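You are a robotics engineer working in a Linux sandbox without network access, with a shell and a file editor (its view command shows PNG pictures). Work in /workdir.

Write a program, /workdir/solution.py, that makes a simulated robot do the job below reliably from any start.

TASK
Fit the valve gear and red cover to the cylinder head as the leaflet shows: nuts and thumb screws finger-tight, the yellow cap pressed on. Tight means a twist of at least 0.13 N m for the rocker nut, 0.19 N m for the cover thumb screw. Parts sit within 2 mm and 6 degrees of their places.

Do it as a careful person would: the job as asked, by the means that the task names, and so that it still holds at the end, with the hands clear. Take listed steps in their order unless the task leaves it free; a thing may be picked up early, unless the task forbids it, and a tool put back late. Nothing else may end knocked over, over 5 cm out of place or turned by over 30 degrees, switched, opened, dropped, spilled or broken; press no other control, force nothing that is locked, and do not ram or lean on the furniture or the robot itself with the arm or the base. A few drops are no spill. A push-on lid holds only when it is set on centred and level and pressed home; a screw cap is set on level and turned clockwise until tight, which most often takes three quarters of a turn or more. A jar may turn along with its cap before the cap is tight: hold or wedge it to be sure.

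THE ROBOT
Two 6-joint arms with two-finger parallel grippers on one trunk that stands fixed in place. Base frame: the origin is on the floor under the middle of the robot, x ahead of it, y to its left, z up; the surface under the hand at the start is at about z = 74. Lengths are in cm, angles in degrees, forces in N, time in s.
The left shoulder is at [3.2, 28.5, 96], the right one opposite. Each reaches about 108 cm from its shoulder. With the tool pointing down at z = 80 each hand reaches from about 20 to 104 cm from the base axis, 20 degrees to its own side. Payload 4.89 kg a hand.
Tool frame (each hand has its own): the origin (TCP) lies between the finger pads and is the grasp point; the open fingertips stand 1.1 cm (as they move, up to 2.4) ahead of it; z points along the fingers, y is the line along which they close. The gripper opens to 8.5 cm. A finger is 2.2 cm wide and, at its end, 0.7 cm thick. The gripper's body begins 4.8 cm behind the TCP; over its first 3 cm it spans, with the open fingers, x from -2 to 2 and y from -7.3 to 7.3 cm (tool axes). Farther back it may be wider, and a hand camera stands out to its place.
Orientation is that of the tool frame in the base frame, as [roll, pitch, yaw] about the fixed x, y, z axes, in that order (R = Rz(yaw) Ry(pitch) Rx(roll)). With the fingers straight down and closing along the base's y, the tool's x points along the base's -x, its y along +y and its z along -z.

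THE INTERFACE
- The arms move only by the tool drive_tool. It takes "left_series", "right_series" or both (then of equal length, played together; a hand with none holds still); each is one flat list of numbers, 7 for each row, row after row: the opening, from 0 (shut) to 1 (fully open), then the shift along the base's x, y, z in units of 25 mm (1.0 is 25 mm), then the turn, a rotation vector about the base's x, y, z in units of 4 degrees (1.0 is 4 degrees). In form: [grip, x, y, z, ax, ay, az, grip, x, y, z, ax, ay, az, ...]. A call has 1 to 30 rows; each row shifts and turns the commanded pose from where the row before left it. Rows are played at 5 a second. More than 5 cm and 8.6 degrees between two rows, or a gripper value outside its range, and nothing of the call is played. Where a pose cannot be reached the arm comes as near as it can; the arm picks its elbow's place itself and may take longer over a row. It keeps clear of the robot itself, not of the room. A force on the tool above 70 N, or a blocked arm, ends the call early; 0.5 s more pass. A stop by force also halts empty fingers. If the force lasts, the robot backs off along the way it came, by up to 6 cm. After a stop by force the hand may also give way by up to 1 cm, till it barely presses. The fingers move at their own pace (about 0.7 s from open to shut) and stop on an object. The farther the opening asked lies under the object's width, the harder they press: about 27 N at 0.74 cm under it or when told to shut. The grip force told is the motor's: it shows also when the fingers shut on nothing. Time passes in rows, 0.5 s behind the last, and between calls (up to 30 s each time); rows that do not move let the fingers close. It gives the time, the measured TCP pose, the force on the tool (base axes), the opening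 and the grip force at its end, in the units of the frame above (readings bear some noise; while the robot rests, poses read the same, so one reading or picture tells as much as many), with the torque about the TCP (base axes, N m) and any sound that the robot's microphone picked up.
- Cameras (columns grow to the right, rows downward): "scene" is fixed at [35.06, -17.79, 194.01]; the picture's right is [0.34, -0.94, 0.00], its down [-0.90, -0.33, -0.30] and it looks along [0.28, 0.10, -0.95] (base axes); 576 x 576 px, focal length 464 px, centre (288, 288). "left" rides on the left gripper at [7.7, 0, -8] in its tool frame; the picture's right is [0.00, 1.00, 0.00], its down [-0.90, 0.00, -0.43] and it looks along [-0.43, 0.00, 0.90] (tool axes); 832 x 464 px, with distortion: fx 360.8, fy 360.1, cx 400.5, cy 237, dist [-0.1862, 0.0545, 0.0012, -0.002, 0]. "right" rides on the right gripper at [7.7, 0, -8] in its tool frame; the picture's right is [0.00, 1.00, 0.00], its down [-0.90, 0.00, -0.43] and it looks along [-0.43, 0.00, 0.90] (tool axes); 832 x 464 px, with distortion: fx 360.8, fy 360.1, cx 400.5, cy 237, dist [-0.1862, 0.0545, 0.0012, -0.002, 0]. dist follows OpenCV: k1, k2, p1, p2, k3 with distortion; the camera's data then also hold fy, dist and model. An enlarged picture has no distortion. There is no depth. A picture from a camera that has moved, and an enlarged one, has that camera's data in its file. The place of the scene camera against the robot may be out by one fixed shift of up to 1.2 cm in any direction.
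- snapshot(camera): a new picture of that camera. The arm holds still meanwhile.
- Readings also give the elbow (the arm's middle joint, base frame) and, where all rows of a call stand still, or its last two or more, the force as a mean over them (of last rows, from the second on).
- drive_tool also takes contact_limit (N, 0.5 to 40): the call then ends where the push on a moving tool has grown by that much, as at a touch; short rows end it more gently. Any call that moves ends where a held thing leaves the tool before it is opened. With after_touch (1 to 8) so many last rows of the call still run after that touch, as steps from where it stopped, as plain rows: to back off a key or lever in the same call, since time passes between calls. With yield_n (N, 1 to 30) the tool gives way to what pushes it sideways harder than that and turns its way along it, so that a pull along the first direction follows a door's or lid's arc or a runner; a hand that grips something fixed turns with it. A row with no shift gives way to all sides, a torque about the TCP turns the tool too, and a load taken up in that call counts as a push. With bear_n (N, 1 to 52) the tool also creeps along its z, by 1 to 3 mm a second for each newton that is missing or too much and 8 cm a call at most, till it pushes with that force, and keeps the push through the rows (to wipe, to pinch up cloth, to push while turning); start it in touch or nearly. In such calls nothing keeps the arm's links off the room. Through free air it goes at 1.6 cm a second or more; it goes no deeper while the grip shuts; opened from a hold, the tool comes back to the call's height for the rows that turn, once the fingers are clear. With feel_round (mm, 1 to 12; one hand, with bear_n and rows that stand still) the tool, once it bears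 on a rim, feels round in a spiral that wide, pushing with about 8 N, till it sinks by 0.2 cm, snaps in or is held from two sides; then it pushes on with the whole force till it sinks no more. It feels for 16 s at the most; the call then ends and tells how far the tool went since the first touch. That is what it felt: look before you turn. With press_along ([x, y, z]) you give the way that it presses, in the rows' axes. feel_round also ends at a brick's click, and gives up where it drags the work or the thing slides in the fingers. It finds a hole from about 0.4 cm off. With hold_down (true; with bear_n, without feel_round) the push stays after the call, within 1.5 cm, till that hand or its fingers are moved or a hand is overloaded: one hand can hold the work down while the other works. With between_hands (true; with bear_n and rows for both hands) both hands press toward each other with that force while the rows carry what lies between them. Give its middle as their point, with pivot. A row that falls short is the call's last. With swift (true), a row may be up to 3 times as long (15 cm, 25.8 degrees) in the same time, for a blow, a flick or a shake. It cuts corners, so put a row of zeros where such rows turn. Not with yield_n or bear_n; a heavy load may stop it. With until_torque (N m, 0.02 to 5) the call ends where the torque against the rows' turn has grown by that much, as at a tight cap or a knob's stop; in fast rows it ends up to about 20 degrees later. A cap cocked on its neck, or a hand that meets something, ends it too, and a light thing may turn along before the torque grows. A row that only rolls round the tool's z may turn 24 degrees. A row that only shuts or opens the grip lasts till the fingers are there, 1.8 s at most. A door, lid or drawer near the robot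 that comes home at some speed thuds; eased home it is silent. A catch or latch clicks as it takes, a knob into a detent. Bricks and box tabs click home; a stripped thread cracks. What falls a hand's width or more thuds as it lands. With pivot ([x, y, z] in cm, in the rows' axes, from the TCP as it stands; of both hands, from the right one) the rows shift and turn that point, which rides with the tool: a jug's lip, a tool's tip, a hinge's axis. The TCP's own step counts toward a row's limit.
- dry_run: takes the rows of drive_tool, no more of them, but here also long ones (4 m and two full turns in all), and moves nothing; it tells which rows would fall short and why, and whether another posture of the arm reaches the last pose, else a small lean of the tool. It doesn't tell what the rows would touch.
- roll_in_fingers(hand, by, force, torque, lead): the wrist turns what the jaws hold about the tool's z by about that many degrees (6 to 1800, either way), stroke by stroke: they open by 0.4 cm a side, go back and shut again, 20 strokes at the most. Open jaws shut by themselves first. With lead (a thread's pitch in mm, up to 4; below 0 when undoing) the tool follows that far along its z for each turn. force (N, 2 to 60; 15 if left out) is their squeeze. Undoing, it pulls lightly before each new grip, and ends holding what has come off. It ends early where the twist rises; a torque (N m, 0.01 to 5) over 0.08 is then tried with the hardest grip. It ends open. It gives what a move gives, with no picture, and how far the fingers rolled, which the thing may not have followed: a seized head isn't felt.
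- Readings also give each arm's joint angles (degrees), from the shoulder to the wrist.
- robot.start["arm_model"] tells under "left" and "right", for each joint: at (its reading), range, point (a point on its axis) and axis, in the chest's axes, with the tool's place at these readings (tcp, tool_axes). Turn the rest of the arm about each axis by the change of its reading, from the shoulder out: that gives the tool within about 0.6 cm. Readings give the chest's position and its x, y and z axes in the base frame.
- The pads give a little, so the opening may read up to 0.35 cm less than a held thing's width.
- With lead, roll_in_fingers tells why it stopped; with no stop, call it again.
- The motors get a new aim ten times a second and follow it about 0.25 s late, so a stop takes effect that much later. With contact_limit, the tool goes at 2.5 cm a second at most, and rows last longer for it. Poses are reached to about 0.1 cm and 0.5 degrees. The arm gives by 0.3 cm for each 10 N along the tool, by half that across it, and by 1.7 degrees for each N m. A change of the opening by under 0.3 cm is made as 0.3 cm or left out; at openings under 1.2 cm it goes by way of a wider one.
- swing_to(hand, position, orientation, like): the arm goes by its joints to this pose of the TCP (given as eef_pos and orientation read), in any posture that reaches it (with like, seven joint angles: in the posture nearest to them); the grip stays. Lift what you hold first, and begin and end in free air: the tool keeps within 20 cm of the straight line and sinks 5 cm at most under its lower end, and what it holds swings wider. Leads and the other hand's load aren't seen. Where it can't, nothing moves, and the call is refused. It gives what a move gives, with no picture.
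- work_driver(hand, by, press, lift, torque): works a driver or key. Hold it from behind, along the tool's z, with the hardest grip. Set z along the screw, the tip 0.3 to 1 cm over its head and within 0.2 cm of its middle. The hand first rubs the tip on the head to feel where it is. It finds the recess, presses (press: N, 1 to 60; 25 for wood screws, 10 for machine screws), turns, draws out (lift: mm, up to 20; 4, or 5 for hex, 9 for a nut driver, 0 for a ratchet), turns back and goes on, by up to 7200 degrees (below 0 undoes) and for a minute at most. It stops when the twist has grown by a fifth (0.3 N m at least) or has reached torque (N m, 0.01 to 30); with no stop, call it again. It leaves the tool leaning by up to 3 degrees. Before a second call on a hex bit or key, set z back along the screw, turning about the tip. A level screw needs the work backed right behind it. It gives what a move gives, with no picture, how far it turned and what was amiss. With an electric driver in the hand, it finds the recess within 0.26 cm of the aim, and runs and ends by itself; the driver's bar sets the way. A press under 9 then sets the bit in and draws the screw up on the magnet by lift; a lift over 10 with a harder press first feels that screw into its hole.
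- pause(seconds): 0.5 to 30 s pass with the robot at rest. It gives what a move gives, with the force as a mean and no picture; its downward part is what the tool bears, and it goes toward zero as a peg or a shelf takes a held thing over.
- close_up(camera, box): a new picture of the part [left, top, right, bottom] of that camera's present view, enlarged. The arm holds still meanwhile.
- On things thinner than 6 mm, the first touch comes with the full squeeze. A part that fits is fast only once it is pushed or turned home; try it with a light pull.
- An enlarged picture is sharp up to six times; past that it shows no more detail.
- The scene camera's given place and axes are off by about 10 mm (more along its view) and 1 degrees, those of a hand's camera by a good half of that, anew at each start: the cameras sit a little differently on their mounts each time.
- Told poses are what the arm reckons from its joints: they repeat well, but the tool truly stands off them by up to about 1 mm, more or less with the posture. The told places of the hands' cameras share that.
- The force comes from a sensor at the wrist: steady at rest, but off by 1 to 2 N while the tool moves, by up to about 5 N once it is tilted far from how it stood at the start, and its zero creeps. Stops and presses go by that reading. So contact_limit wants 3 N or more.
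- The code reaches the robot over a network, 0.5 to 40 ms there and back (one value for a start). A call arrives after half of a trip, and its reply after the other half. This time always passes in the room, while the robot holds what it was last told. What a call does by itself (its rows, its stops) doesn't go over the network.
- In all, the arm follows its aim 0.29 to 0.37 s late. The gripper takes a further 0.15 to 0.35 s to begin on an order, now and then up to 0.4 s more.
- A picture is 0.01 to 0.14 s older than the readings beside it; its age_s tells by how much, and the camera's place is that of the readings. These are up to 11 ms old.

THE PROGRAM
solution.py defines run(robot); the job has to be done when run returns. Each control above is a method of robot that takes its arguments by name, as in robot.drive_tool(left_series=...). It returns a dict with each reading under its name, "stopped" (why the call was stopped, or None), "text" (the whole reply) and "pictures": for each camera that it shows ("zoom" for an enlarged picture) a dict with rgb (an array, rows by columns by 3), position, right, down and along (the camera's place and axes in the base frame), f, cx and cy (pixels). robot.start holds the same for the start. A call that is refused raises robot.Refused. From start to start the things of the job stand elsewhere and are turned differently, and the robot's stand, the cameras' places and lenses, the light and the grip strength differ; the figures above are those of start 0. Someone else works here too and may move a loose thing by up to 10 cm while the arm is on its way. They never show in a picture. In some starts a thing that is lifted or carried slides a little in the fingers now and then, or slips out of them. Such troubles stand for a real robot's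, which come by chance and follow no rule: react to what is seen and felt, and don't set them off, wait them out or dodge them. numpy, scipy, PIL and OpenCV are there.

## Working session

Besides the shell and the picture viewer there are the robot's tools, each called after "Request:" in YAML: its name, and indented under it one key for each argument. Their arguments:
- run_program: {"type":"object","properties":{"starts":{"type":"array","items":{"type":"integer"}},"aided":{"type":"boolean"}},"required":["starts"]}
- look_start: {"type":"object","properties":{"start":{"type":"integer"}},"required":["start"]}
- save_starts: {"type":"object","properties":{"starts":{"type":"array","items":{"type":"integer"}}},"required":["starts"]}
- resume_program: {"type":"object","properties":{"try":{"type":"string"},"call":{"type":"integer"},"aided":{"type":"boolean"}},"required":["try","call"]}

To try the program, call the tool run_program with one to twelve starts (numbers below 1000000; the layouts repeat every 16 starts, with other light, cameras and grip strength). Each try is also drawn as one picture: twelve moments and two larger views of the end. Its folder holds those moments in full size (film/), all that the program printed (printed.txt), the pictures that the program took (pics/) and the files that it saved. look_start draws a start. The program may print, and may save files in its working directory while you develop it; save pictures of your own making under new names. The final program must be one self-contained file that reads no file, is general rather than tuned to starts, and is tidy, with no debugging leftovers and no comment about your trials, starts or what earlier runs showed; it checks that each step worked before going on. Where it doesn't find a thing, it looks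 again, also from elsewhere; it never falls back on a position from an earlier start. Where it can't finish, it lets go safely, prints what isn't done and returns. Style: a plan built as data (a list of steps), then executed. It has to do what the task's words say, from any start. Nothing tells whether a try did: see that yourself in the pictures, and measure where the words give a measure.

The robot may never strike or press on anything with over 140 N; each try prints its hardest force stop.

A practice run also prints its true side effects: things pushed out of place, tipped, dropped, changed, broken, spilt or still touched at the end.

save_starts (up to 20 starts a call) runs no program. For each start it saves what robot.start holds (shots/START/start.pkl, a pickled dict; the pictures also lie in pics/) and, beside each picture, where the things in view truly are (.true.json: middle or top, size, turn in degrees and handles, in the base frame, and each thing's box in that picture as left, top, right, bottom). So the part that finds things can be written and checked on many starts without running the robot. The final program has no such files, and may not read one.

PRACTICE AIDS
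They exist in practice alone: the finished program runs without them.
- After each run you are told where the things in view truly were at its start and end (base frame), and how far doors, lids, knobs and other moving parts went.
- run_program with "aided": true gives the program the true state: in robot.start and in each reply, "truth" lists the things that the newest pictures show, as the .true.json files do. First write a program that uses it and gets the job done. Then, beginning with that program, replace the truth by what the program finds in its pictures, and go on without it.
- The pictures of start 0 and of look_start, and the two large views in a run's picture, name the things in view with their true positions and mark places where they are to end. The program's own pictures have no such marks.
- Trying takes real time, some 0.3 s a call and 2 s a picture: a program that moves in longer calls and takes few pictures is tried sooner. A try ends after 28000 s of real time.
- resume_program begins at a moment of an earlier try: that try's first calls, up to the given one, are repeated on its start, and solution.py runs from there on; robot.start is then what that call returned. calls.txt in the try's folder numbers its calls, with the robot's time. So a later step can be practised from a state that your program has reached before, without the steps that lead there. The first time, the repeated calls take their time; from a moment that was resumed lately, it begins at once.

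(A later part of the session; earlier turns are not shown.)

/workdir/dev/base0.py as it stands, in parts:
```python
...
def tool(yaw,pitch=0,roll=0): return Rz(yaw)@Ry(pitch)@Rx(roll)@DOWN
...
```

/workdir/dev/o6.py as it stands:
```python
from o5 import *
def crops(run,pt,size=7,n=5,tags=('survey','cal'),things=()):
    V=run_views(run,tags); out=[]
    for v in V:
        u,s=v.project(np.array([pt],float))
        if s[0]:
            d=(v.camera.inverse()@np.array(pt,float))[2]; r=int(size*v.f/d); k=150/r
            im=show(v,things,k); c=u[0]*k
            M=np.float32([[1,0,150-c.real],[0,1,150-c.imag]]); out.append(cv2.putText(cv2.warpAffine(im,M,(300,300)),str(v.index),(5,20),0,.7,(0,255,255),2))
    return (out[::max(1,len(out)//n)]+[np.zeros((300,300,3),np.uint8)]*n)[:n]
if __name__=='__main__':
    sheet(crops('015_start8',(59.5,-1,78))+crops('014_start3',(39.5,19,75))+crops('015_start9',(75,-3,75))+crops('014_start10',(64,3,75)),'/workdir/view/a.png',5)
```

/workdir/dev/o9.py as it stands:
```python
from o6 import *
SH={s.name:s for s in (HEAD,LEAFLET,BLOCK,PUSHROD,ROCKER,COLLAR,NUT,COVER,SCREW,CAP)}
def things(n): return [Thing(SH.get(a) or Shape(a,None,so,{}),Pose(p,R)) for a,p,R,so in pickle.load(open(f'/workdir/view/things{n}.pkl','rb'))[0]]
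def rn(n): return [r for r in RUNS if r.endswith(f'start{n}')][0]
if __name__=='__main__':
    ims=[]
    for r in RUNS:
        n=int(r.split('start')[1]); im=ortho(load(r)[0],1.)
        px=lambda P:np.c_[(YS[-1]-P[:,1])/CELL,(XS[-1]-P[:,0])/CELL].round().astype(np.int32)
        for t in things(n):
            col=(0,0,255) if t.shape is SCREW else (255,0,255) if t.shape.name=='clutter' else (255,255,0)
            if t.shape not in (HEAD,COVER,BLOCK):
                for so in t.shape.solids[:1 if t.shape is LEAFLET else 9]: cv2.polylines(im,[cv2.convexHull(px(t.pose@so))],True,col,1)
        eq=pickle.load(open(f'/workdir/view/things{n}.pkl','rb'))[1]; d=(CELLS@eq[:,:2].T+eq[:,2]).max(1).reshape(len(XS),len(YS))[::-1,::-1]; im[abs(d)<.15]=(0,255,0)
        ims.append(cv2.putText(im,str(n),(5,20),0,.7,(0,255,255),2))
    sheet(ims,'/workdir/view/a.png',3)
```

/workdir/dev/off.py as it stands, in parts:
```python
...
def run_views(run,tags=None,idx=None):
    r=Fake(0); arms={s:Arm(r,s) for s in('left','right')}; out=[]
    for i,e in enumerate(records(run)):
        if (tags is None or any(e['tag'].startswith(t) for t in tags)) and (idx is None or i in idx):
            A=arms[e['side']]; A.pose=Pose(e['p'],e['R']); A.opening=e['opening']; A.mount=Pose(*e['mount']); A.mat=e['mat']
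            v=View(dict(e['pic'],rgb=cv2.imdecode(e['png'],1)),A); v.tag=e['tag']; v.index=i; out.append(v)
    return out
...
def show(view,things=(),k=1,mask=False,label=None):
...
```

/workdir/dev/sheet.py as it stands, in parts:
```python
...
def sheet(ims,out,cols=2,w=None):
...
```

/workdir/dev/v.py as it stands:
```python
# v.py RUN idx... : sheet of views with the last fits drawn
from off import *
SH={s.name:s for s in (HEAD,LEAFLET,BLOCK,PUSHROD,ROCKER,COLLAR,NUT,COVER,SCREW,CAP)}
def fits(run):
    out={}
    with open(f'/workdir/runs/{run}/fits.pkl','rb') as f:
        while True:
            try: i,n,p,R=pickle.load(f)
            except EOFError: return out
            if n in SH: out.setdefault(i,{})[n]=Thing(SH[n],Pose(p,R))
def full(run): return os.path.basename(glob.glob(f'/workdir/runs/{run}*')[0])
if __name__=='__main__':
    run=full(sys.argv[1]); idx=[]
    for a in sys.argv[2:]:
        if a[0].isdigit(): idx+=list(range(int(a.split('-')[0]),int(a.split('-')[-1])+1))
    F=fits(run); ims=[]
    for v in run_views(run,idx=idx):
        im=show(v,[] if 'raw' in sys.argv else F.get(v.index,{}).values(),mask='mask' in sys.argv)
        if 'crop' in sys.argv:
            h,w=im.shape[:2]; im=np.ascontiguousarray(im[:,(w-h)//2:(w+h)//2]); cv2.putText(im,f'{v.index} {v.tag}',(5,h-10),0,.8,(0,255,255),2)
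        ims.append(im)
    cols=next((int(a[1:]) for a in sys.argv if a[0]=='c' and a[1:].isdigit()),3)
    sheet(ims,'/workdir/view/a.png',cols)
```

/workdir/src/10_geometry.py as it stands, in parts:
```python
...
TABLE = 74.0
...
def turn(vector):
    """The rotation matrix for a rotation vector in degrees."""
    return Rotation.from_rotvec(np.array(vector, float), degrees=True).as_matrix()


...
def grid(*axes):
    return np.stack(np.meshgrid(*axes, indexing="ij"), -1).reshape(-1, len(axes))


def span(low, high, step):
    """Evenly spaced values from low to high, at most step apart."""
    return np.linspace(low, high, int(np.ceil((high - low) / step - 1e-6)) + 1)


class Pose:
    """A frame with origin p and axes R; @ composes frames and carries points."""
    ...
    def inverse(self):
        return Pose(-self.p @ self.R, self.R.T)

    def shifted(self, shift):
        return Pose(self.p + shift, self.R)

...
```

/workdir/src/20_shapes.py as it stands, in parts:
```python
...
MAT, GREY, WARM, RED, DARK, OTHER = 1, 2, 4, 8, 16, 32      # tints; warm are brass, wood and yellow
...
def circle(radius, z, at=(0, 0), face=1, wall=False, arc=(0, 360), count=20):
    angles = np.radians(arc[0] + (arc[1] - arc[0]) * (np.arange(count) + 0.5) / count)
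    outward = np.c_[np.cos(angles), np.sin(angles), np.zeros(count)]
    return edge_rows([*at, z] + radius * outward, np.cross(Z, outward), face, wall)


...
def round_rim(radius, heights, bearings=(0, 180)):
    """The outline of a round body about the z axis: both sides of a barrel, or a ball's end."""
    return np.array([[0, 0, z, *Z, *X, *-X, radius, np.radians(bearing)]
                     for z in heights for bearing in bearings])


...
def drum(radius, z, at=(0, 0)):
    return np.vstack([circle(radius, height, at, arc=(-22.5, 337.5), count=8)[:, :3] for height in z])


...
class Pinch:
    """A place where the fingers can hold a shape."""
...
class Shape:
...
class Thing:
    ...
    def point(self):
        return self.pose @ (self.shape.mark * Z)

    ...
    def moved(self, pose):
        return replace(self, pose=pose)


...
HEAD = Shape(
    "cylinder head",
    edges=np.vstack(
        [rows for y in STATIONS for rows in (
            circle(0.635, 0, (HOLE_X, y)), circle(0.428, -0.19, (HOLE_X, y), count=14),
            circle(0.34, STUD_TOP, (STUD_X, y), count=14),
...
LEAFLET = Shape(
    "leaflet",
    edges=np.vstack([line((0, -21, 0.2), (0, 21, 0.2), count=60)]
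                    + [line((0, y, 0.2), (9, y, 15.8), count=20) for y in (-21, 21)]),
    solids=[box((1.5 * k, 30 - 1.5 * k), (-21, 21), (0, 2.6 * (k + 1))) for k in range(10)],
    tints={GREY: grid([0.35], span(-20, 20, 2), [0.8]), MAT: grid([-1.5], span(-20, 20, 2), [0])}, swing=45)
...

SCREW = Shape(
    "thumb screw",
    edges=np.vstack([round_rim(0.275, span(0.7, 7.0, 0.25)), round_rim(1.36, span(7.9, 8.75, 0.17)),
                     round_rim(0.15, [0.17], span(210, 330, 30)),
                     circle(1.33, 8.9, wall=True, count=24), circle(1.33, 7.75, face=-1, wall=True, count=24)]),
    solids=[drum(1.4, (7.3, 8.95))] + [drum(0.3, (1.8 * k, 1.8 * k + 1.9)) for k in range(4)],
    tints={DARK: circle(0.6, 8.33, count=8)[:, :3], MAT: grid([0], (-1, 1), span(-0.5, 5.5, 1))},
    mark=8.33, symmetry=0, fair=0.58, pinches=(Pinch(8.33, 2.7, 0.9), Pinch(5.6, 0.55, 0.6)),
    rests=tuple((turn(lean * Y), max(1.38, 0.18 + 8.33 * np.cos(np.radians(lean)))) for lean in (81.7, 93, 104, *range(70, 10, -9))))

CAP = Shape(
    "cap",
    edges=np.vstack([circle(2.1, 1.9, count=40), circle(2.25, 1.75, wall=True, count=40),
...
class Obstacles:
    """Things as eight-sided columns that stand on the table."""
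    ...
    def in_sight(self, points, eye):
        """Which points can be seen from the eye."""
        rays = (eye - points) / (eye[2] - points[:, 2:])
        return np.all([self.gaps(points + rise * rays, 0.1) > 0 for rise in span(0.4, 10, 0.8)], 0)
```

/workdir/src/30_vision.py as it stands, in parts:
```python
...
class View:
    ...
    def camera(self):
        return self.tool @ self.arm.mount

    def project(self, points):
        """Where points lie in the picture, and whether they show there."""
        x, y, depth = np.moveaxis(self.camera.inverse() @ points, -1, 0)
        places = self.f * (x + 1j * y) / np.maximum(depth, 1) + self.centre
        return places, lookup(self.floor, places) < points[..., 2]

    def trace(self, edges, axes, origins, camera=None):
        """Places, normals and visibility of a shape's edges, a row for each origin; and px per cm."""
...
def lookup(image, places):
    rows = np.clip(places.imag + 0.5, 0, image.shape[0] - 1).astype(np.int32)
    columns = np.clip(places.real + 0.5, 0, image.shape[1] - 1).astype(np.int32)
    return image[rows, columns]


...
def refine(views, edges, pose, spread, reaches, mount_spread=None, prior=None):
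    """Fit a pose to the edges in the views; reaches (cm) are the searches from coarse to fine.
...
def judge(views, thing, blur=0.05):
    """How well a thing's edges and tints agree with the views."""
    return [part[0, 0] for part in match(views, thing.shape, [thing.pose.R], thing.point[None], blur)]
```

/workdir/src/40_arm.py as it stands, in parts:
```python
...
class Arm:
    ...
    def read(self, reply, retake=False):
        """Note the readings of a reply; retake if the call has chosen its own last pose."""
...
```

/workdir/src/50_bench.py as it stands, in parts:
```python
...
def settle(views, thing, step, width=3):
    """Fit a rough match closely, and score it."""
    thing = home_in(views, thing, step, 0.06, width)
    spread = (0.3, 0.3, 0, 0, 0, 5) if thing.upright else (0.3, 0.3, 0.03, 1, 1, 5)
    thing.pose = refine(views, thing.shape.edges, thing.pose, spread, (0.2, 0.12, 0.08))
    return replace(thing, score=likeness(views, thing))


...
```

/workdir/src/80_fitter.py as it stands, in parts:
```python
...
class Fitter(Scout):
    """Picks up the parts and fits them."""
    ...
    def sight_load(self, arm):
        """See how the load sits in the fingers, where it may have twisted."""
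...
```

```bash
cd /workdir; cat > tr.sh <<'EOF'
#!/bin/bash
# tr.sh RUN STEP : compact trace of a step
sed -n "/==== step $2 /,/==== step $(($2+1)) /p" /workdir/runs/$1*/trace.txt | sed -e 's/ M \[[^]]*\]//' -e "s/{'contact_limit': \([0-9]*\)}/cl\1/" -e 's/stopped in row \([0-9]*\).*force on the tool.*/TOUCH\1/' -e 's/ t [0-9.]*$//' -e 's/drive //' -e 's/  */ /g' -e 's/, /,/g' | cut -c1-170
EOF
chmod +x tr.sh; ./tr.sh 019_start1/ 2 | sed -n 14,62p; ./tr.sh 019_start4 1 | grep -v "^ view" | sed -n 10,60p
```

```text
165 l 13 [ 0. 0. -5.2] cl8 -> [47.19,22.12,79.82] [179.6,-46.3,-117.5] F [0.2,-0.7,1.5] w 3.63 
 fit thumb screw [43.09 13.82 74.16] yaw 63.9 axis [0.43 0.88 0.18] moved [ 0.04 -0.04 -0. ] edges 0.73
167 l 2 [ 0. 0. -0.1] -> [47.19,22.14,79.7] [179.7,-46.3,-115.9] F [0.1,-0.7,1.2] w 3.63 
168 l 9 [ 0. 0. -2.5] cl5 -> [47.22,22.18,77.19] [179.6,-46.3,-115.9] F [0.2,-0.1,1.5] w 3.63 
169 l 2 [0. 0. 0.] -> [47.22,22.18,77.19] [179.6,-46.3,-115.9] F [0.1,0.0,1.3] w 3.63 
 fit thumb screw [43.22 14.04 74.16] yaw 64.0 axis [0.43 0.88 0.19] moved [ 0.14 -0.08 0. ] edges 0.64
171 l 1 [0. 0. 0.] -> [47.22,22.18,77.18] [179.6,-46.3,-115.9] F [0.0,0.0,1.4] w 2.65 
172 l 6 [0. 0. 6.] -> [47.2,22.15,83.18] [179.7,-46.1,-115.9] F [-0.4,-0.4,0.9] w 2.65 
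 fit thumb screw [42.95 13.88 79.88] yaw 62.2 axis [0.45 0.87 0.2 ] moved [-0.07 -0.26 -0.12] edges 0.67
174 l 8 [ 0. 0. 15.4] -> [47.19,22.19,98.57] [179.7,-46.1,-115.9] F [0.1,-0.1,0.4] w 2.65 
175 l 23 [ 13.6 -24.1 0. ] -> [60.79,-1.98,98.57] [-178.7,32.4,153.1] F [-0.6,0.9,1.0] w 2.65 
176 l 3 [0. 0.1 0. ] -> [60.88,-1.85,98.56] [-178.7,32.4,153.1] F [-0.5,1.0,1.1] w 2.65 
 fit thumb screw [61.05 -2.06 88.78] yaw -29.0 axis [ 0.18 -0.09 0.98] moved [ 0.22 -0.05 -0.12] edges 0.48
 fit cover [62.07 6.96 79.77] yaw 0.1 axis [0. 0. 1.] moved [ 0.04 -0.07 -0.01] edges 0.79
179 l 4 [-0.7 0.3 -0.2] -> [60.15,-1.61,98.36] [-178.9,43.6,153.0] F [-0.5,0.6,1.5] w 2.65 
 fit thumb screw [64.02 -3.78 88.69] yaw -28.9 axis [-0.13 0.08 0.99] moved [ 0.13 -0.15 -0.4 ] edges 0.59
 fit cover [62.05 6.92 79.76] yaw -0.1 axis [0. 0. 1.] moved [-0.02 -0.03 -0.02] edges 0.74
182 l 4 [-0.6 0.3 0.6] -> [59.5,-1.33,98.98] [-179.8,34.6,152.4] F [-0.8,0.8,1.3] w 2.65 
 fit thumb screw [62.12 -2.63 88.66] yaw -28.9 axis [ 0.01 -0.02 1. ] moved [ 0.09 0.04 -0.07] edges 0.48
 fit cover [62.05 6.92 79.79] yaw 0.1 axis [0. 0. 1.] moved [-0. -0. 0.03] edges 0.74
185 l 3 [-0.2 0.1 0.1] -> [59.35,-1.17,99.1] [-179.1,35.3,152.8] F [-0.5,0.9,1.1] w 2.65 
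 fit thumb screw [62.02 -2.67 88.82] yaw -28.9 axis [0.01 0.01 1. ] moved [-0.02 -0.06 0. ] edges 0.47
 fit cover [62.04 6.92 79.78] yaw 0.1 axis [0. 0. 1.] moved [-0.01 -0. -0.01] edges 0.73
188 l 30 [ 0. 0. -5.93] cl5 -> [59.36,-1.18,97.11] [-179.1,35.4,152.8] F [-0.3,0.5,2.7] w 2.65 TOUCH13
189 l 5 [0. 0. 0.] {'bear_n': 8,'press_along': [0.0,0.0,-1.0],'feel_round': 3} -> [59.06,-1.27,96.92] [-179.1,36.2,152.5] F [0.9,-0.2,8.8] w 2.65 
190 l 30 [ 0. 0. -5.91] cl5 -> [59.04,-1.24,96.93] [-179.2,36.1,152.8] F [-0.1,0.5,2.8] w 2.65 TOUCH3
191 l 7 [0. 0. 2.2] -> [59.07,-1.25,99.13] [-179.1,35.4,152.8] F [-0.6,0.9,1.1] w 2.65 
192 l 3 [0.3 0. 0. ] -> [59.28,-1.28,99.1] [-179.9,35.3,151.8] F [-1.4,1.5,1.2] w 2.65 
 fit thumb screw [61.37 -2.36 89.15] yaw -29.5 axis [-0. -0.01 1. ] moved [-0.62 0.35 0.34] edges 0.42
 fit cover [62.03 6.89 79.77] yaw 0.1 axis [0. 0. 1.] moved [-0.01 -0.03 -0.01] edges 0.77
195 l 4 [ 0.7 -0.3 -0.4] -> [60.02,-1.51,98.71] [-179.9,35.3,151.8] F [-0.4,1.2,1.5] w 2.65 
 fit thumb screw [62.92 -2.98 88.59] yaw -29.4 axis [-0.02 0. 1. ] moved [ 0.12 -0.03 -0.21] edges 0.48
 fit cover [62.04 6.9 79.76] yaw 0.1 axis [0. 0. 1.] moved [ 0.01 0.02 -0. ] edges 0.77
198 l 4 [-0.6 0.3 0.2] -> [59.44,-1.21,98.93] [-179.5,33.9,152.1] F [-0.6,0.5,1.3] w 2.65 
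 fit thumb screw [62.1 -2.6 88.73] yaw -29.4 axis [ 0. -0.01 1. ] moved [ 0.01 0.01 -0. ] edges 0.51
 fit cover [62.03 6.91 79.79] yaw 0.1 axis [0. 0. 1.] moved [-0.01 0.01 0.03] edges 0.74
201 l 3 [-0.1 0. 0. ] -> [59.34,-1.26,98.9] [-179.5,33.9,152.1] F [-0.5,0.7,1.2] w 2.65 
 fit thumb screw [61.99 -2.74 88.7 ] yaw -29.4 axis [0.01 0.01 1. ] moved [-0.01 -0.08 -0.01] edges 0.49
 fit cover [62.02 6.9 79.77] yaw 0.1 axis [0. 0. 1.] moved [-0.01 -0.01 -0.02] edges 0.74
204 l 30 [ 0. 0. -6.] cl5 -> [59.33,-1.26,96.99] [-179.5,34.0,152.1] F [-0.2,1.1,2.8] w 2.65 TOUCH13
205 l 5 [0. 0. 0.] {'bear_n': 8,'press_along': [0.0,0.0,-1.0],'feel_round': 3} -> [59.0,-1.34,96.87] [-179.2,35.1,151.9] F [1.1,0.0,8.8] w 2.65 
206 l 30 [ 0. 0. -5.91] cl5 -> [58.99,-1.37,96.89] [-179.3,34.5,152.3] F [0.0,0.5,2.6] w 2.65 TOUCH3
207 l 6 [0. 0. 2.] -> [58.94,-1.34,98.87] [-179.2,33.9,152.4] F [-0.7,1.2,1.7] w 2.65 
208 l 3 [0.4 0.1 0.1] -> [59.29,-1.19,98.96] [-180.0,34.4,151.3] F [-0.9,0.7,1.1] w 2.65 
 fit thumb screw [62.15 -2.59 88.89] yaw -29.9 axis [-0.02 -0.01 1. ] moved [0.11 0.08 0.1 ] edges 0.45
 fit cover [62.03 6.89 79.77] yaw 0.0 axis [0. 0. 1.] moved [ 0.01 -0.01 0.01] edges 0.76
211 l 3 [ 0.1 0. -0.1] -> [59.42,-1.24,98.88] [-179.1,33.7,151.8] F [-0.5,1.1,1.0] w 2.65 
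 fit thumb screw [62.11 -2.7 88.79] yaw -29.9 axis [-0.01 -0. 1. ] moved [-0. -0.01 0.02] edges 0.49
 fit cover [62.02 6.89 79.79] yaw -0.0 axis [0. 0. 1.] moved [-0.01 -0. 0.02] edges 0.74
214 l 3 [0. 0. 0.] -> [59.41,-1.25,98.88] [-179.1,33.7,151.8] F [-0.5,0.8,1.2] w 2.65 
 fit thumb screw [62.09 -2.7 88.79] yaw -29.9 axis [-0.01 -0. 1. ] moved [-0.01 0.01 0.01] edges 0.45sed: can't read /workdir/runs/019_start1/*/trace.txt: No such file or directory
```

```bash
cd /workdir; sed -i 's#runs/$1\*/trace#runs/$1/trace#' tr.sh; cd dev; sed -i "s#^def full(run):.*#def full(run): return run if os.path.isdir(f'/workdir/runs/{run}') else os.path.basename(glob.glob(f'/workdir/runs/{run}*')[0])#" v.py; grep "view.*sight" ../runs/019_start4/trace.txt | tr -d '\n' | sed 's/view//g' | cut -c1-700; python v.py 019_start4 46 48 49 50 52 54 56 58 60 crop c5
```

```text
   39 sight   40 sight   41 sight   42 sight_load   43 sight_load   44 sight_work   46 sight   47 sight   48 sight   49 sight_load   50 sight_load   51 sight_work   52 sight_load   53 sight_work   54 sight_load   55 sight_work   56 sight_load   57 sight_work   58 sight_load   59 sight_work   60 sight_load   61 sight_work   62 sight_load   63 sight_work   64 sight_load   65 sight_work   66 sight_load   67 sight_work   68 sight_load   69 sight_work   70 sight_load   71 sight_work   72 sight_load   73 sight_work
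```

View /workdir/view/a.png

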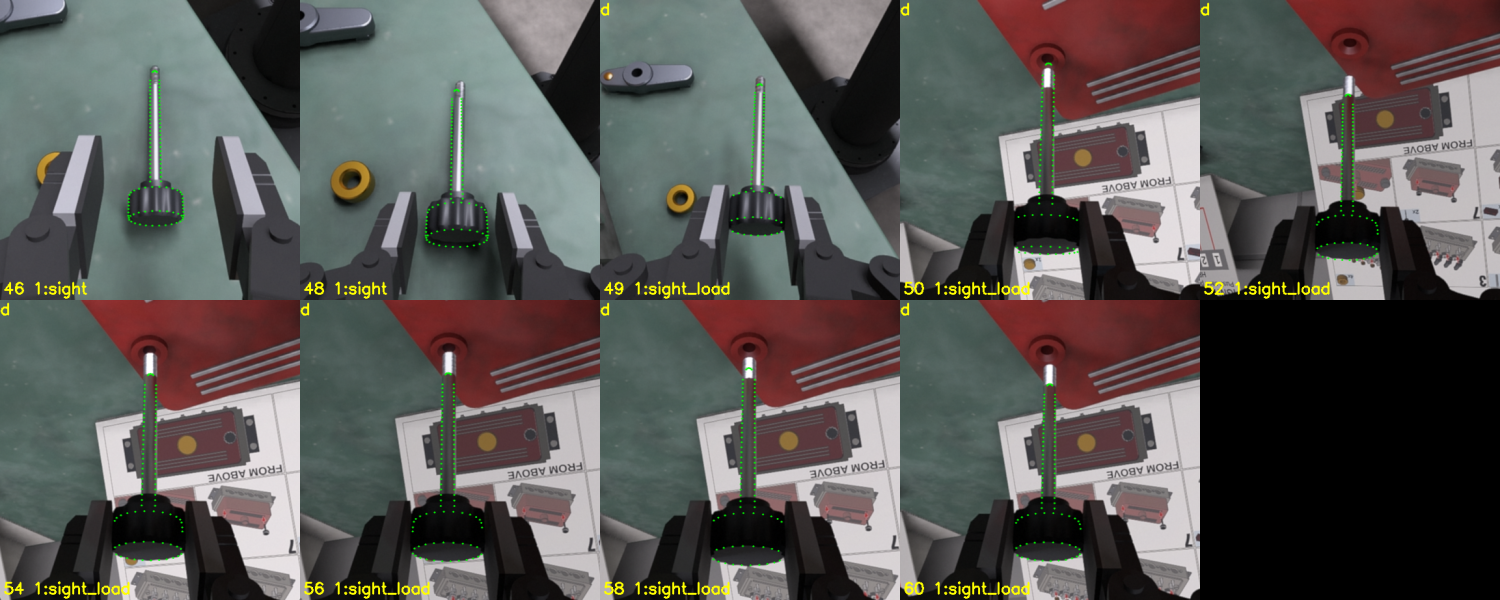

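```bash
cd /workdir/dev; cat > q.py <<'EOF'
from v import *
ims=[]
for run,idx in (('019_start4',[47,49,60]),('019_start1',[67,68,71])):
  F=fits(run)
  for v in run_views(run,idx=idx):
    t=F[v.index]['thumb screw']; u,_=v.project(t.pose@np.array([[0,0,-1.5],[0,0,10.]])); im=v.rgb[:,:,::-1]
    c=u.mean(); h=abs(u[0]-u[1])/2*1.05; k=400/h
    M=np.array([[k,0,125-k*c.real],[0,k,400-k*c.imag]]); im=cv2.warpAffine(im,M,(250,800),flags=cv2.INTER_CUBIC)
    ims.append((255*(im/255.)**.6).astype(np.uint8)); print(v.f,v.rgb.shape,k)
sheet(ims,'/workdir/view/a.png',6)
EOF
python q.py
```

```text
513.0 (461, 832, 3) 2.5362772562561156
435.8 (461, 832, 3) 2.681782154414661
549.8 (461, 832, 3) 2.2849312757767146
391.3 (461, 832, 3) 2.577798767427309
398.6 (461, 832, 3) 2.5217708736471636
441.0 (461, 832, 3) 2.290887584576355
```

View /workdir/view/a.png

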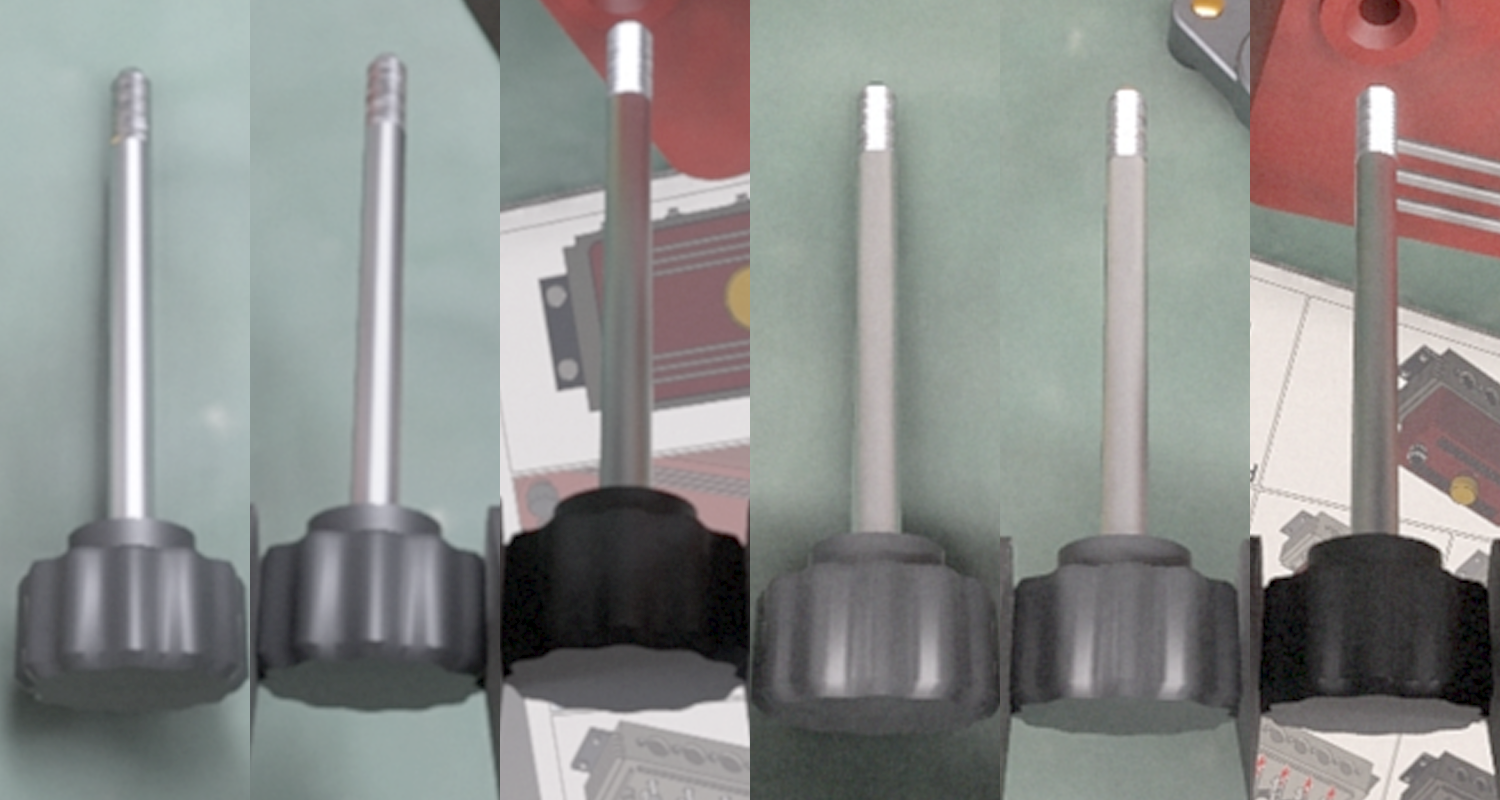

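```bash
cd /workdir/dev; export OMP_NUM_THREADS=1 OPENBLAS_NUM_THREADS=1; cat > q.py <<'EOF'
from v import *
sets=[]
for run in ('019_start4','019_start1','019_start14'):
    F=fits(run); idx=[i for i in F if 'thumb screw' in F[i]]
    V=[v for v in run_views(run,idx=idx) if v.tag.endswith(':sight')]
    for k in range(len(V)-2):
        if V[k+2].index==V[k].index+2 and (k==0 or V[k-1].index!=V[k].index-1): sets.append([V[k:k+3],F[V[k].index]['thumb screw'].pose])
print(len(sets))
P=dict(tip=(0.2,0.0),thread=(0.29,1.3),hub=(0.8,7.1),low=(1.33,7.75),top=(1.33,8.9),shank=(.275,0),knob=(1.36,0))
def part(n,r,z):
    if n=='shank': return round_rim(r,span(.3,6.8,.25))
    if n=='knob': return round_rim(r,span(7.9,8.7,.16))
    return circle(r,z,face=1 if n=='top' else -1,wall=True,count=24)
for it in range(5):
    E=np.vstack([part(n,*P[n]) for n in P])
    for s in sets: s[1]=refine(s[0],E,s[1],(.3,.3,.1,2,2,3),(.3,.2,.1,.06))
    for n,(r,z) in P.items():
        best=[]
        for dr in span(-.06,.06,.03):
            for dz in (span(-.3,.3,.05) if it<2 else span(-.06,.06,.03)) if n not in('shank','knob') else [0]:
                sh=replace(SCREW,edges=part(n,r+dr,z+dz)); best.append((np.mean([judge(V,Thing(sh,p),.04)[0] for V,p in sets]),r+dr,z+dz))
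        P[n]=max(best)[1:]
        if it==4: print(n,np.round(max(best),3))
    print({n:np.round(v,2).tolist() for n,v in P.items()})
for V,p in sets: print(p.p,p.axis,(p@(8.33*Z))[2])
ims=[]
for V,p in sets[:5]:
    v=V[1]; im=show(v,[Thing(replace(SCREW,edges=E),p)],2); u,_=v.project(p@(4.5*Z)); x=int(u.real*2); ims.append(im[:,max(0,x-150):x+150])
sheet(ims,'/workdir/view/a.png',5)
EOF
python q.py
```

```text
8
{'tip': [0.17, -0.1], 'thread': [0.26, 1.25], 'hub': [0.77, 7.15], 'low': [1.36, 7.75], 'top': [1.33, 8.9], 'shank': [0.22, 0.0], 'knob': [1.36, 0.0]}
{'tip': [0.17, -0.15], 'thread': [0.23, 1.2], 'hub': [0.83, 7.2], 'low': [1.33, 7.7], 'top': [1.27, 8.9], 'shank': [0.22, 0.0], 'knob': [1.36, 0.0]}
{'tip': [0.17, -0.21], 'thread': [0.23, 1.17], 'hub': [0.77, 7.17], 'low': [1.36, 7.73], 'top': [1.21, 8.96], 'shank': [0.22, 0.0], 'knob': [1.36, 0.0]}
{'tip': [0.17, -0.24], 'thread': [0.2, 1.14], 'hub': [0.77, 7.17], 'low': [1.36, 7.73], 'top': [1.15, 8.99], 'shank': [0.22, 0.0], 'knob': [1.36, 0.0]}
tip [ 0.5   0.17 -0.24]
thread [0.2  0.2  1.11]
hub [0.49 0.77 7.17]
low [0.61 1.36 7.73]
top [0.51 1.09 9.02]
shank [0.84 0.21 0.  ]
knob [0.81 1.36 0.  ]
{'tip': [0.17, -0.24], 'thread': [0.2, 1.11], 'hub': [0.77, 7.17], 'low': [1.36, 7.73], 'top': [1.09, 9.02], 'shank': [0.22, 0.0], 'knob': [1.36, 0.0]}
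[43.   13.83 74.24] [0.45 0.88 0.16] 75.57134352162504
[60.88 16.67 74.19] [-0.97 -0.19  0.17] 75.62523680152026
[39.87 12.9  74.28] [0.63 0.76 0.16] 75.60535103163217
[ 44.15 -38.94  73.75] [0.84 0.51 0.18] 75.21626449233366
[66.17 28.35 74.19] [-0.92 -0.36  0.16] 75.54933608166935
[60.3  24.92 74.09] [-0.96 -0.2   0.17] 75.54446021065984
[43.09 33.31 74.24] [0.98 0.14 0.16] 75.59049771769683
[ 59.13 -36.31  73.93] [0.55 0.82 0.18] 75.44321545522422
```

View /workdir/view/a.png

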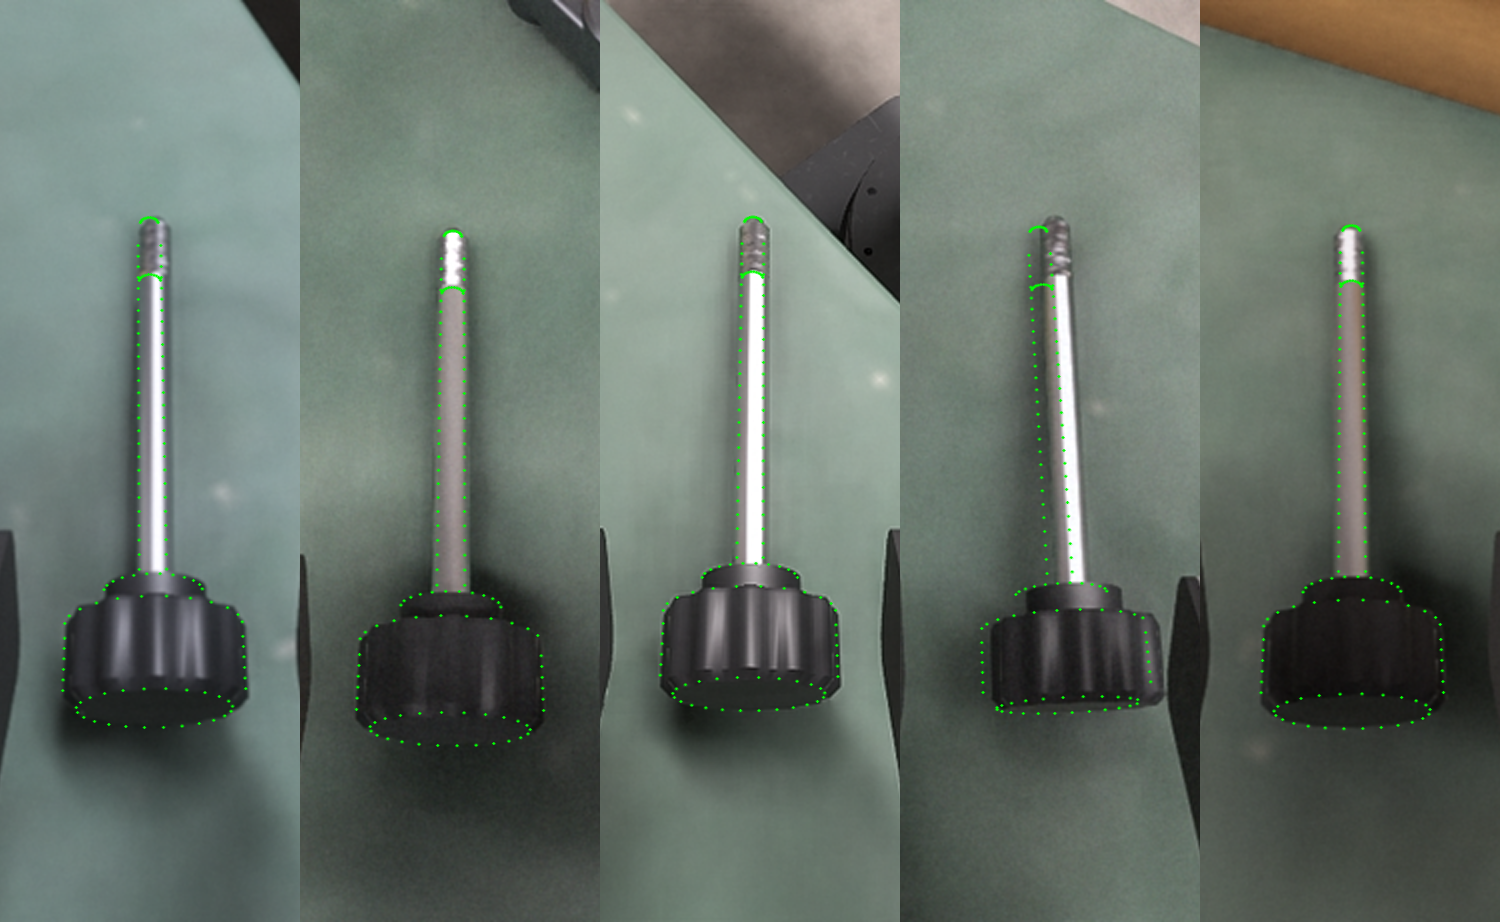

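```bash
cd /workdir; python - <<'EOF'
s=open('src/20_shapes.py').read()
a=s.index('SCREW = Shape('); b=s.index('CAP = Shape(')
s=s[:a]+'''SCREW = Shape(
    "thumb screw",
    edges=np.vstack([round_rim(0.25, span(0.5, 7.1, 0.33)), round_rim(1.375, span(8.25, 9.0, 0.15)),
                     circle(1.12, 9.35, wall=True, count=24)]
                    + [circle(radius, z, face=-1, wall=True, count=count)
                       for radius, z, count in ((0.17, 0, 24), (0.22, 1.37, 12), (0.78, 7.48, 24), (1.37, 8.05, 24))]),
    solids=[drum(1.4, (7.5, 9.35))] + [drum(0.3, (1.9 * k, 1.9 * k + 1.9)) for k in range(4)],
    tints={DARK: circle(0.6, 8.7, count=8)[:, :3], MAT: grid([0], (-1, 1), span(-0.5, 5.5, 1))},
    mark=8.7, symmetry=0, fair=0.58, pinches=(Pinch(8.7, 2.7, 0.9), Pinch(5.9, 0.55, 0.6)),
    rests=tuple((turn(lean * Y), max(1.4, 0.22 + 8.7 * np.cos(np.radians(lean)))) for lean in (81.9, 93, 104, *range(70, 10, -9))))

'''+s[b:]
open('src/20_shapes.py','w').write(s)
EOF
cd dev; export OMP_NUM_THREADS=1 OPENBLAS_NUM_THREADS=1; cat > q.py <<'EOF'
from v import *
# replay sight / sight_load of the screws with the present code
class A2:
    pass
ims=[]
for run in ('019_start4','019_start1','019_start14'):
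    F=fits(run); idx=[i for i in F if 'thumb screw' in F[i]]; last=None; thing=None
    for v in run_views(run,idx=idx):
        kind=v.tag.split(':')[1]; arm=v.arm; arm.pose=Pose(v.tool.p,v.tool.R); old=F[v.index]['thumb screw']
        if kind=='sight':
            if last!='sight':
                ax=old.pose.axis*(1,1,0); R=turn(np.degrees(np.arctan2(ax[1],ax[0]))*Z)@SCREW.rests[0][0]
                k=old.pose@(8.33*Z); k[2]=TABLE+SCREW.rests[0][1]; thing=Thing(SCREW,Pose(k-8.7*R[:,2],R)); reach=1.2
            else: reach=.5
            thing=settle([v],thing,reach/5,5); grip=arm.pose
            print(v.index,'sight',thing.pose.p,thing.point,round(thing.score,2))
        elif kind=='sight_load':
            if last=='sight':
                load=grip.inverse()@thing.pose; arm.pinch=SCREW.pinches[0]; arm.load=thing.moved(load.shifted(-(load@(8.7*Z))*Y))
                print('  load0',arm.load.pose.p,arm.load.point)
            arm.look_at=lambda *a:v
            Fitter.sight_load(None,arm); print(v.index,' load',arm.load.pose.p,arm.load.point,round(arm.load.score,2))
        last=kind
EOF
python q.py | cut -c1-100 | awk '{printf "%-75s", $0; if (NR%2==0) print ""}' | tr -s ' ' | head -70
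```

```text
46 sight [42.92 13.72 74.23] [46.86 21.42 75.22] 0.81 47 sight [42.94 13.71 74.23] [46.83 21.42 75.29] 0.82 
48 sight [42.78 13.82 74.24] [46.82 21.45 75.36] 0.91 load0 [4.41 0.26 8.87] [-0.75 0. 1.87] 
49 load [4.69 0.14 9.07] [-1.24 -0.08 2.7 ] 0.86 50 load [4.58 0.12 9.08] [-0.98 -0.02 2.39] 0.52 
52 load [4.57 0.05 9.08] [-0.91 -0.06 2.33] 0.71 54 load [4.57 0.04 9.1 ] [-0.55 -0.03 2.07] 0.8 
56 load [4.57 0.02 9. ] [-0.02 -0.01 1.61] 0.87 58 load [5.53 0.05 8.22] [-0.11 -0.03 1.6 ] 0.87 
60 load [5.57 0.07 8.2 ] [-0.16 -0.04 1.65] 0.93 62 load [5.55 0.06 8.19] [-0.11 -0.04 1.59] 0.88 
64 load [5.54 0.1 8.2 ] [-0.11 -0.06 1.59] 0.84 66 load [5.23 0.09 8.39] [-0.23 -0.01 1.62] 0.89 
68 load [5.19 0.1 8.43] [-0.24 -0.03 1.63] 0.88 70 load [5.18 0.1 8.44] [-0.24 -0.03 1.63] 0.89 
72 load [4.11 0.1 9.45] [-0.54 0.01 2.09] 0.93 65 sight [61.23 16.8 74.21] [52.81 15.08 75.53] 1.1 
66 sight [61.14 16.74 74.18] [52.74 15.08 75.74] 0.94 67 sight [61.13 16.73 74.15] [52.73 15.09 75.72] 0.75 
 load0 [4.46 0.08 8.95] [-0.36 0. 1.71] 68 load [4.45 0.08 9.17] [-0.57 -0.03 2.07] 1.1 
69 load [4.45 0.1 9.19] [-0.61 -0.05 2.11] 1.04 71 load [4.45 0.1 9.18] [-0.61 -0.04 2.1 ] 0.98 
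75 sight [39.9 12.86 74.22] [45.37 19.51 75.5 ] 0.78 76 sight [39.68 12.72 74.2 ] [45.18 19.3 75.7 ] 1.09 
77 sight [39.66 12.7 74.16] [45.17 19.27 75.63] 1.03 load0 [4.46 0.13 8.98] [-0.46 0. 1.8 ] 
78 load [4.42 0.08 9.15] [-0.6 -0.05 2.05] 1.15 79 load [4.38 0.08 9.19] [-0.65 -0.04 2.09] 1.01 
81 load [4.38 0.1 9.19] [-0.64 -0.01 2.08] 0.99 83 load [4.37 0.15 9.19] [-0.64 0.01 2.08] 0.96 
85 load [4.62 0.03 9.01] [-0.62 -0.03 2.06] 0.95 87 load [4.62 0.02 9. ] [-0.61 -0.03 2.05] 0.98 
89 load [ 4.96 -0.03 8.73] [-0.6 0.06 2.04] 1.05 91 load [ 4.95 -0.12 8.74] [-0.59 -0.02 2.03] 1.03 
93 load [5.06 0.01 8.62] [-0.51 0.05 1.94] 1.1 106 sight [ 43.79 -39.09 74.22] [ 51.43 -35.08 75.34] 0.86 
107 sight [ 43.7 -38.94 74.21] [ 51.14 -34.56 75.37] 1.19 108 sight [ 43.7 -38.91 74.21] [ 51.12 -34.53 75.39] 1.05 
 load0 [ 5.57 -0.15 8.19] [-0.55 0. 2. ] 109 load [ 5.44 -0.09 8.38] [-0.71 -0.07 2.23] 1.18 
110 load [ 5.35 -0. 8.49] [-0.76 0. 2.3 ] 1.25 112 load [5.35 0.03 8.49] [-0.74 -0.01 2.27] 1.25 
47 sight [66.52 28.46 74.22] [58.5 25.32 75.47] 1.04 48 sight [66.53 28.49 74.22] [58.51 25.34 75.44] 1.1 
49 sight [66.27 28.42 74.23] [58.26 25.26 75.44] 0.77 load0 [4.31 0.07 8.91] [-0.75 0. 1.84] 
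50 load [4.23 0.02 9.28] [-0.68 -0. 2.09] 1.05 67 sight [60.67 24.96 74.23] [52.22 23.28 75.44] 1.18 
68 sight [60.69 24.97 74.22] [52.24 23.28 75.44] 1.2 69 sight [60.69 25.02 74.22] [52.26 23.27 75.45] 1.1 
 load0 [ 5.63 -0.06 8.17] [-0.48 0. 1.98] 70 load [ 5.38 -0.1 8.45] [-0.65 -0.02 2.18] 1.25 
71 load [ 5.36 -0.11 8.48] [-0.67 -0.05 2.21] 1.24 73 load [ 5.36 -0.11 8.48] [-0.66 -0.06 2.2 ] 1.24 
77 sight [42.81 33.19 74.19] [51.29 34.48 75.69] 1.08 78 sight [42.81 33.23 74.16] [51.3 34.5 75.62] 1.09 
79 sight [42.79 33.21 74.13] [51.28 34.48 75.55] 1.11 load0 [4.47 0.14 9.08] [-0.5 0. 1.94] 
80 load [4.47 0.16 9.21] [-0.62 0.07 2.16] 1.12 81 load [5.51 0.12 8.11] [-0.23 0. 1.58] 1.03 
83 load [5.66 0.13 7.93] [-0.15 -0.01 1.46] 1.0 85 load [5.6 0.12 8. ] [-0.14 -0. 1.46] 1.01 
87 load [5.62 0.16 8.04] [-0.21 -0.02 1.59] 0.83 89 load [5.81 0.16 7.83] [-0.12 -0.01 1.47] 0.85 
91 load [5.87 0.16 7.76] [-0.09 -0. 1.42] 0.79 93 load [4.83 0.07 8.66] [0.2 0.05 1.3 ] 0.75 
95 load [4.84 0.08 8.54] [ 0.31 -0.01 1.12] 0.69 97 load [4.88 0.02 8.34] [0.48 0.06 0.83] 0.78 
99 load [4.89 0.07 8.23] [0.58 0.01 0.67] 0.63 101 load [ 5.12 -0.02 8.16] [0.5 0.02 0.79] 0.8 
114 sight [ 59.09 -36.74 74.22] [ 63.74 -29.48 75.42] 0.9 115 sight [ 59.01 -36.67 74.22] [ 63.21 -29.14 75.32] 1.0 
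116 sight [ 59.02 -36.68 74.23] [ 63.22 -29.14 75.3 ] 0.86 load0 [ 6.45 -0.01 7.34] [-0.24 0. 1.79] 
117 load [ 6.18 -0.04 7.61] [-0.21 -0.05 1.71] 1.07 118 load [ 6.16 -0.03 7.63] [-0.25 -0. 1.75] 1.27 
120 load [ 6.18 -0.03 7.62] [-0.27 -0.02 1.78] 1.28 122 load [ 6.17 -0.02 7.63] [-0.29 -0.03 1.8 ] 1.28 
124 load [ 6.16 -0.02 7.63] [-0.25 -0.02 1.76] 1.28 
```

```bash
cd /workdir; ./tr.sh 019_start14 3 | grep -A1 "view.* sight$" | grep -v "^--" | paste - - | cut -c1-130 | head -12; cd dev; python v.py 019_start14 $(../tr.sh 019_start14 3 | grep "view.* sight$" | awk '{print $2}' | head -6) c3
```

```text
 view 128 sight	 fit cap [72.04 -1.74 74. ] yaw 0.0 axis [0. 0. 1.] moved [ 0. -0.03 0. ] edges 0.71
 view 129 sight	 fit cap [71.54 -2.24 74. ] yaw 0.0 axis [0. 0. 1.] moved [0. 0. 0.] edges 0.00
 view 146 sight	 fit cap [72.3 -1.73 74. ] yaw -0.2 axis [0. 0. 1.] moved [ 0.07 -0.01 0. ] edges 0.70
 view 147 sight	 fit cap [72.25 -1.73 74. ] yaw -0.2 axis [0. 0. 1.] moved [ 0.06 -0.01 0. ] edges 0.71
 view 148 sight	 fit cap [72.1 -1.75 74. ] yaw -0.2 axis [0. 0. 1.] moved [-0.04 -0.02 0. ] edges 0.60
 view 149 sight	 fit cap [72.18 -1.79 74. ] yaw -0.1 axis [0. 0. 1.] moved [-0.04 -0.03 0. ] edges 0.38
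 view 162 sight	 fit cap [72.34 -1.72 74. ] yaw 0.1 axis [0. 0. 1.] moved [ 0.06 -0. 0. ] edges 0.70
 view 163 sight	 fit cap [72.25 -1.73 74. ] yaw 0.1 axis [0. 0. 1.] moved [ 0.03 -0.02 0. ] edges 0.73
 view 164 sight	 fit cap [72.09 -1.6 74. ] yaw 0.2 axis [0. 0. 1.] moved [-0.05 0.03 0. ] edges 0.64
 view 165 sight	 fit cap [72.09 -1.62 74. ] yaw 0.2 axis [0. 0. 1.] moved [-0.12 -0.02 0. ] edges 0.35
 view 182 sight	 fit cap [71.25 -1.67 74. ] yaw -0.0 axis [0. 0. 1.] moved [-0.02 -0.01 0. ] edges 0.69
 view 183 sight	 fit cap [70.75 -2.17 74. ] yaw -0.0 axis [0. 0. 1.] moved [0. 0. 0.] edges 0.00
```

View /workdir/view/a.png

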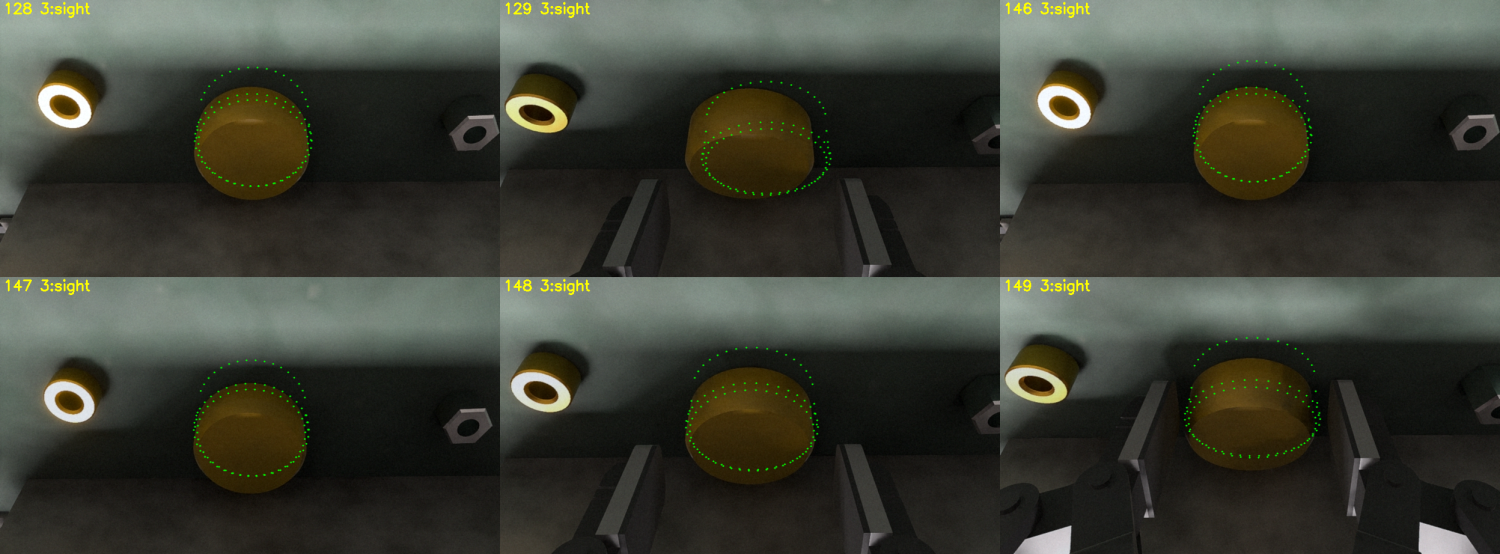

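```bash
cd /workdir/dev; export OMP_NUM_THREADS=1 OPENBLAS_NUM_THREADS=1; cat > q.py <<'EOF'
from o9 import *
ims=[]
for n,c in ((0,(82.9,18.4)),(5,(76.9,-61.1)),(5,(43.8,26.3)),(8,(81.7,4.4)),(8,(61,-2.4)),(9,(75.7,1.2)),(10,(103.4,21)),(12,(62.8,-6.7))):
    V,_=load(rn(n)); xs,ys=c[0]+span(-12,12,.065),c[1]+span(-12,12,.065); P=grid(xs,ys,[TABLE+.7])
    T=things(n); ob=Obstacles([t for t in T if np.linalg.norm(t.point[:2]-c)>3.5 or t.shape is HEAD])
    V=sorted([v for v in V if v.project(np.array([[*c,75.]]))[1][0]],key=lambda v:(not ob.in_sight(np.array([[*c,75.5]]),v.camera.p)[0])*100+np.linalg.norm(v.camera.p[:2]-c))
    u,s=V[0].project(P); im=lookup(V[0].rgb,u)[:,::-1].reshape(len(xs),len(ys),3)[::-1,::-1].copy()
    px=lambda P:np.c_[(ys[-1]-P[:,1])/.065,(xs[-1]-P[:,0])/.065].round().astype(np.int32)
    for t in T:
        col=(0,0,255) if t.shape is SCREW else (255,0,255) if t.shape.name=='clutter' else (255,255,0)
        for so in t.shape.solids[:2 if t.shape in(LEAFLET,HEAD) else 9]: cv2.polylines(im,[cv2.convexHull(px(t.pose@so))],True,col,1)
    ims.append(cv2.putText(im,f'{n} {c}',(5,20),0,.7,(0,255,255),2))
sheet(ims,'/workdir/view/a.png',4)
EOF
python q.py
```

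```text
(no output)
```

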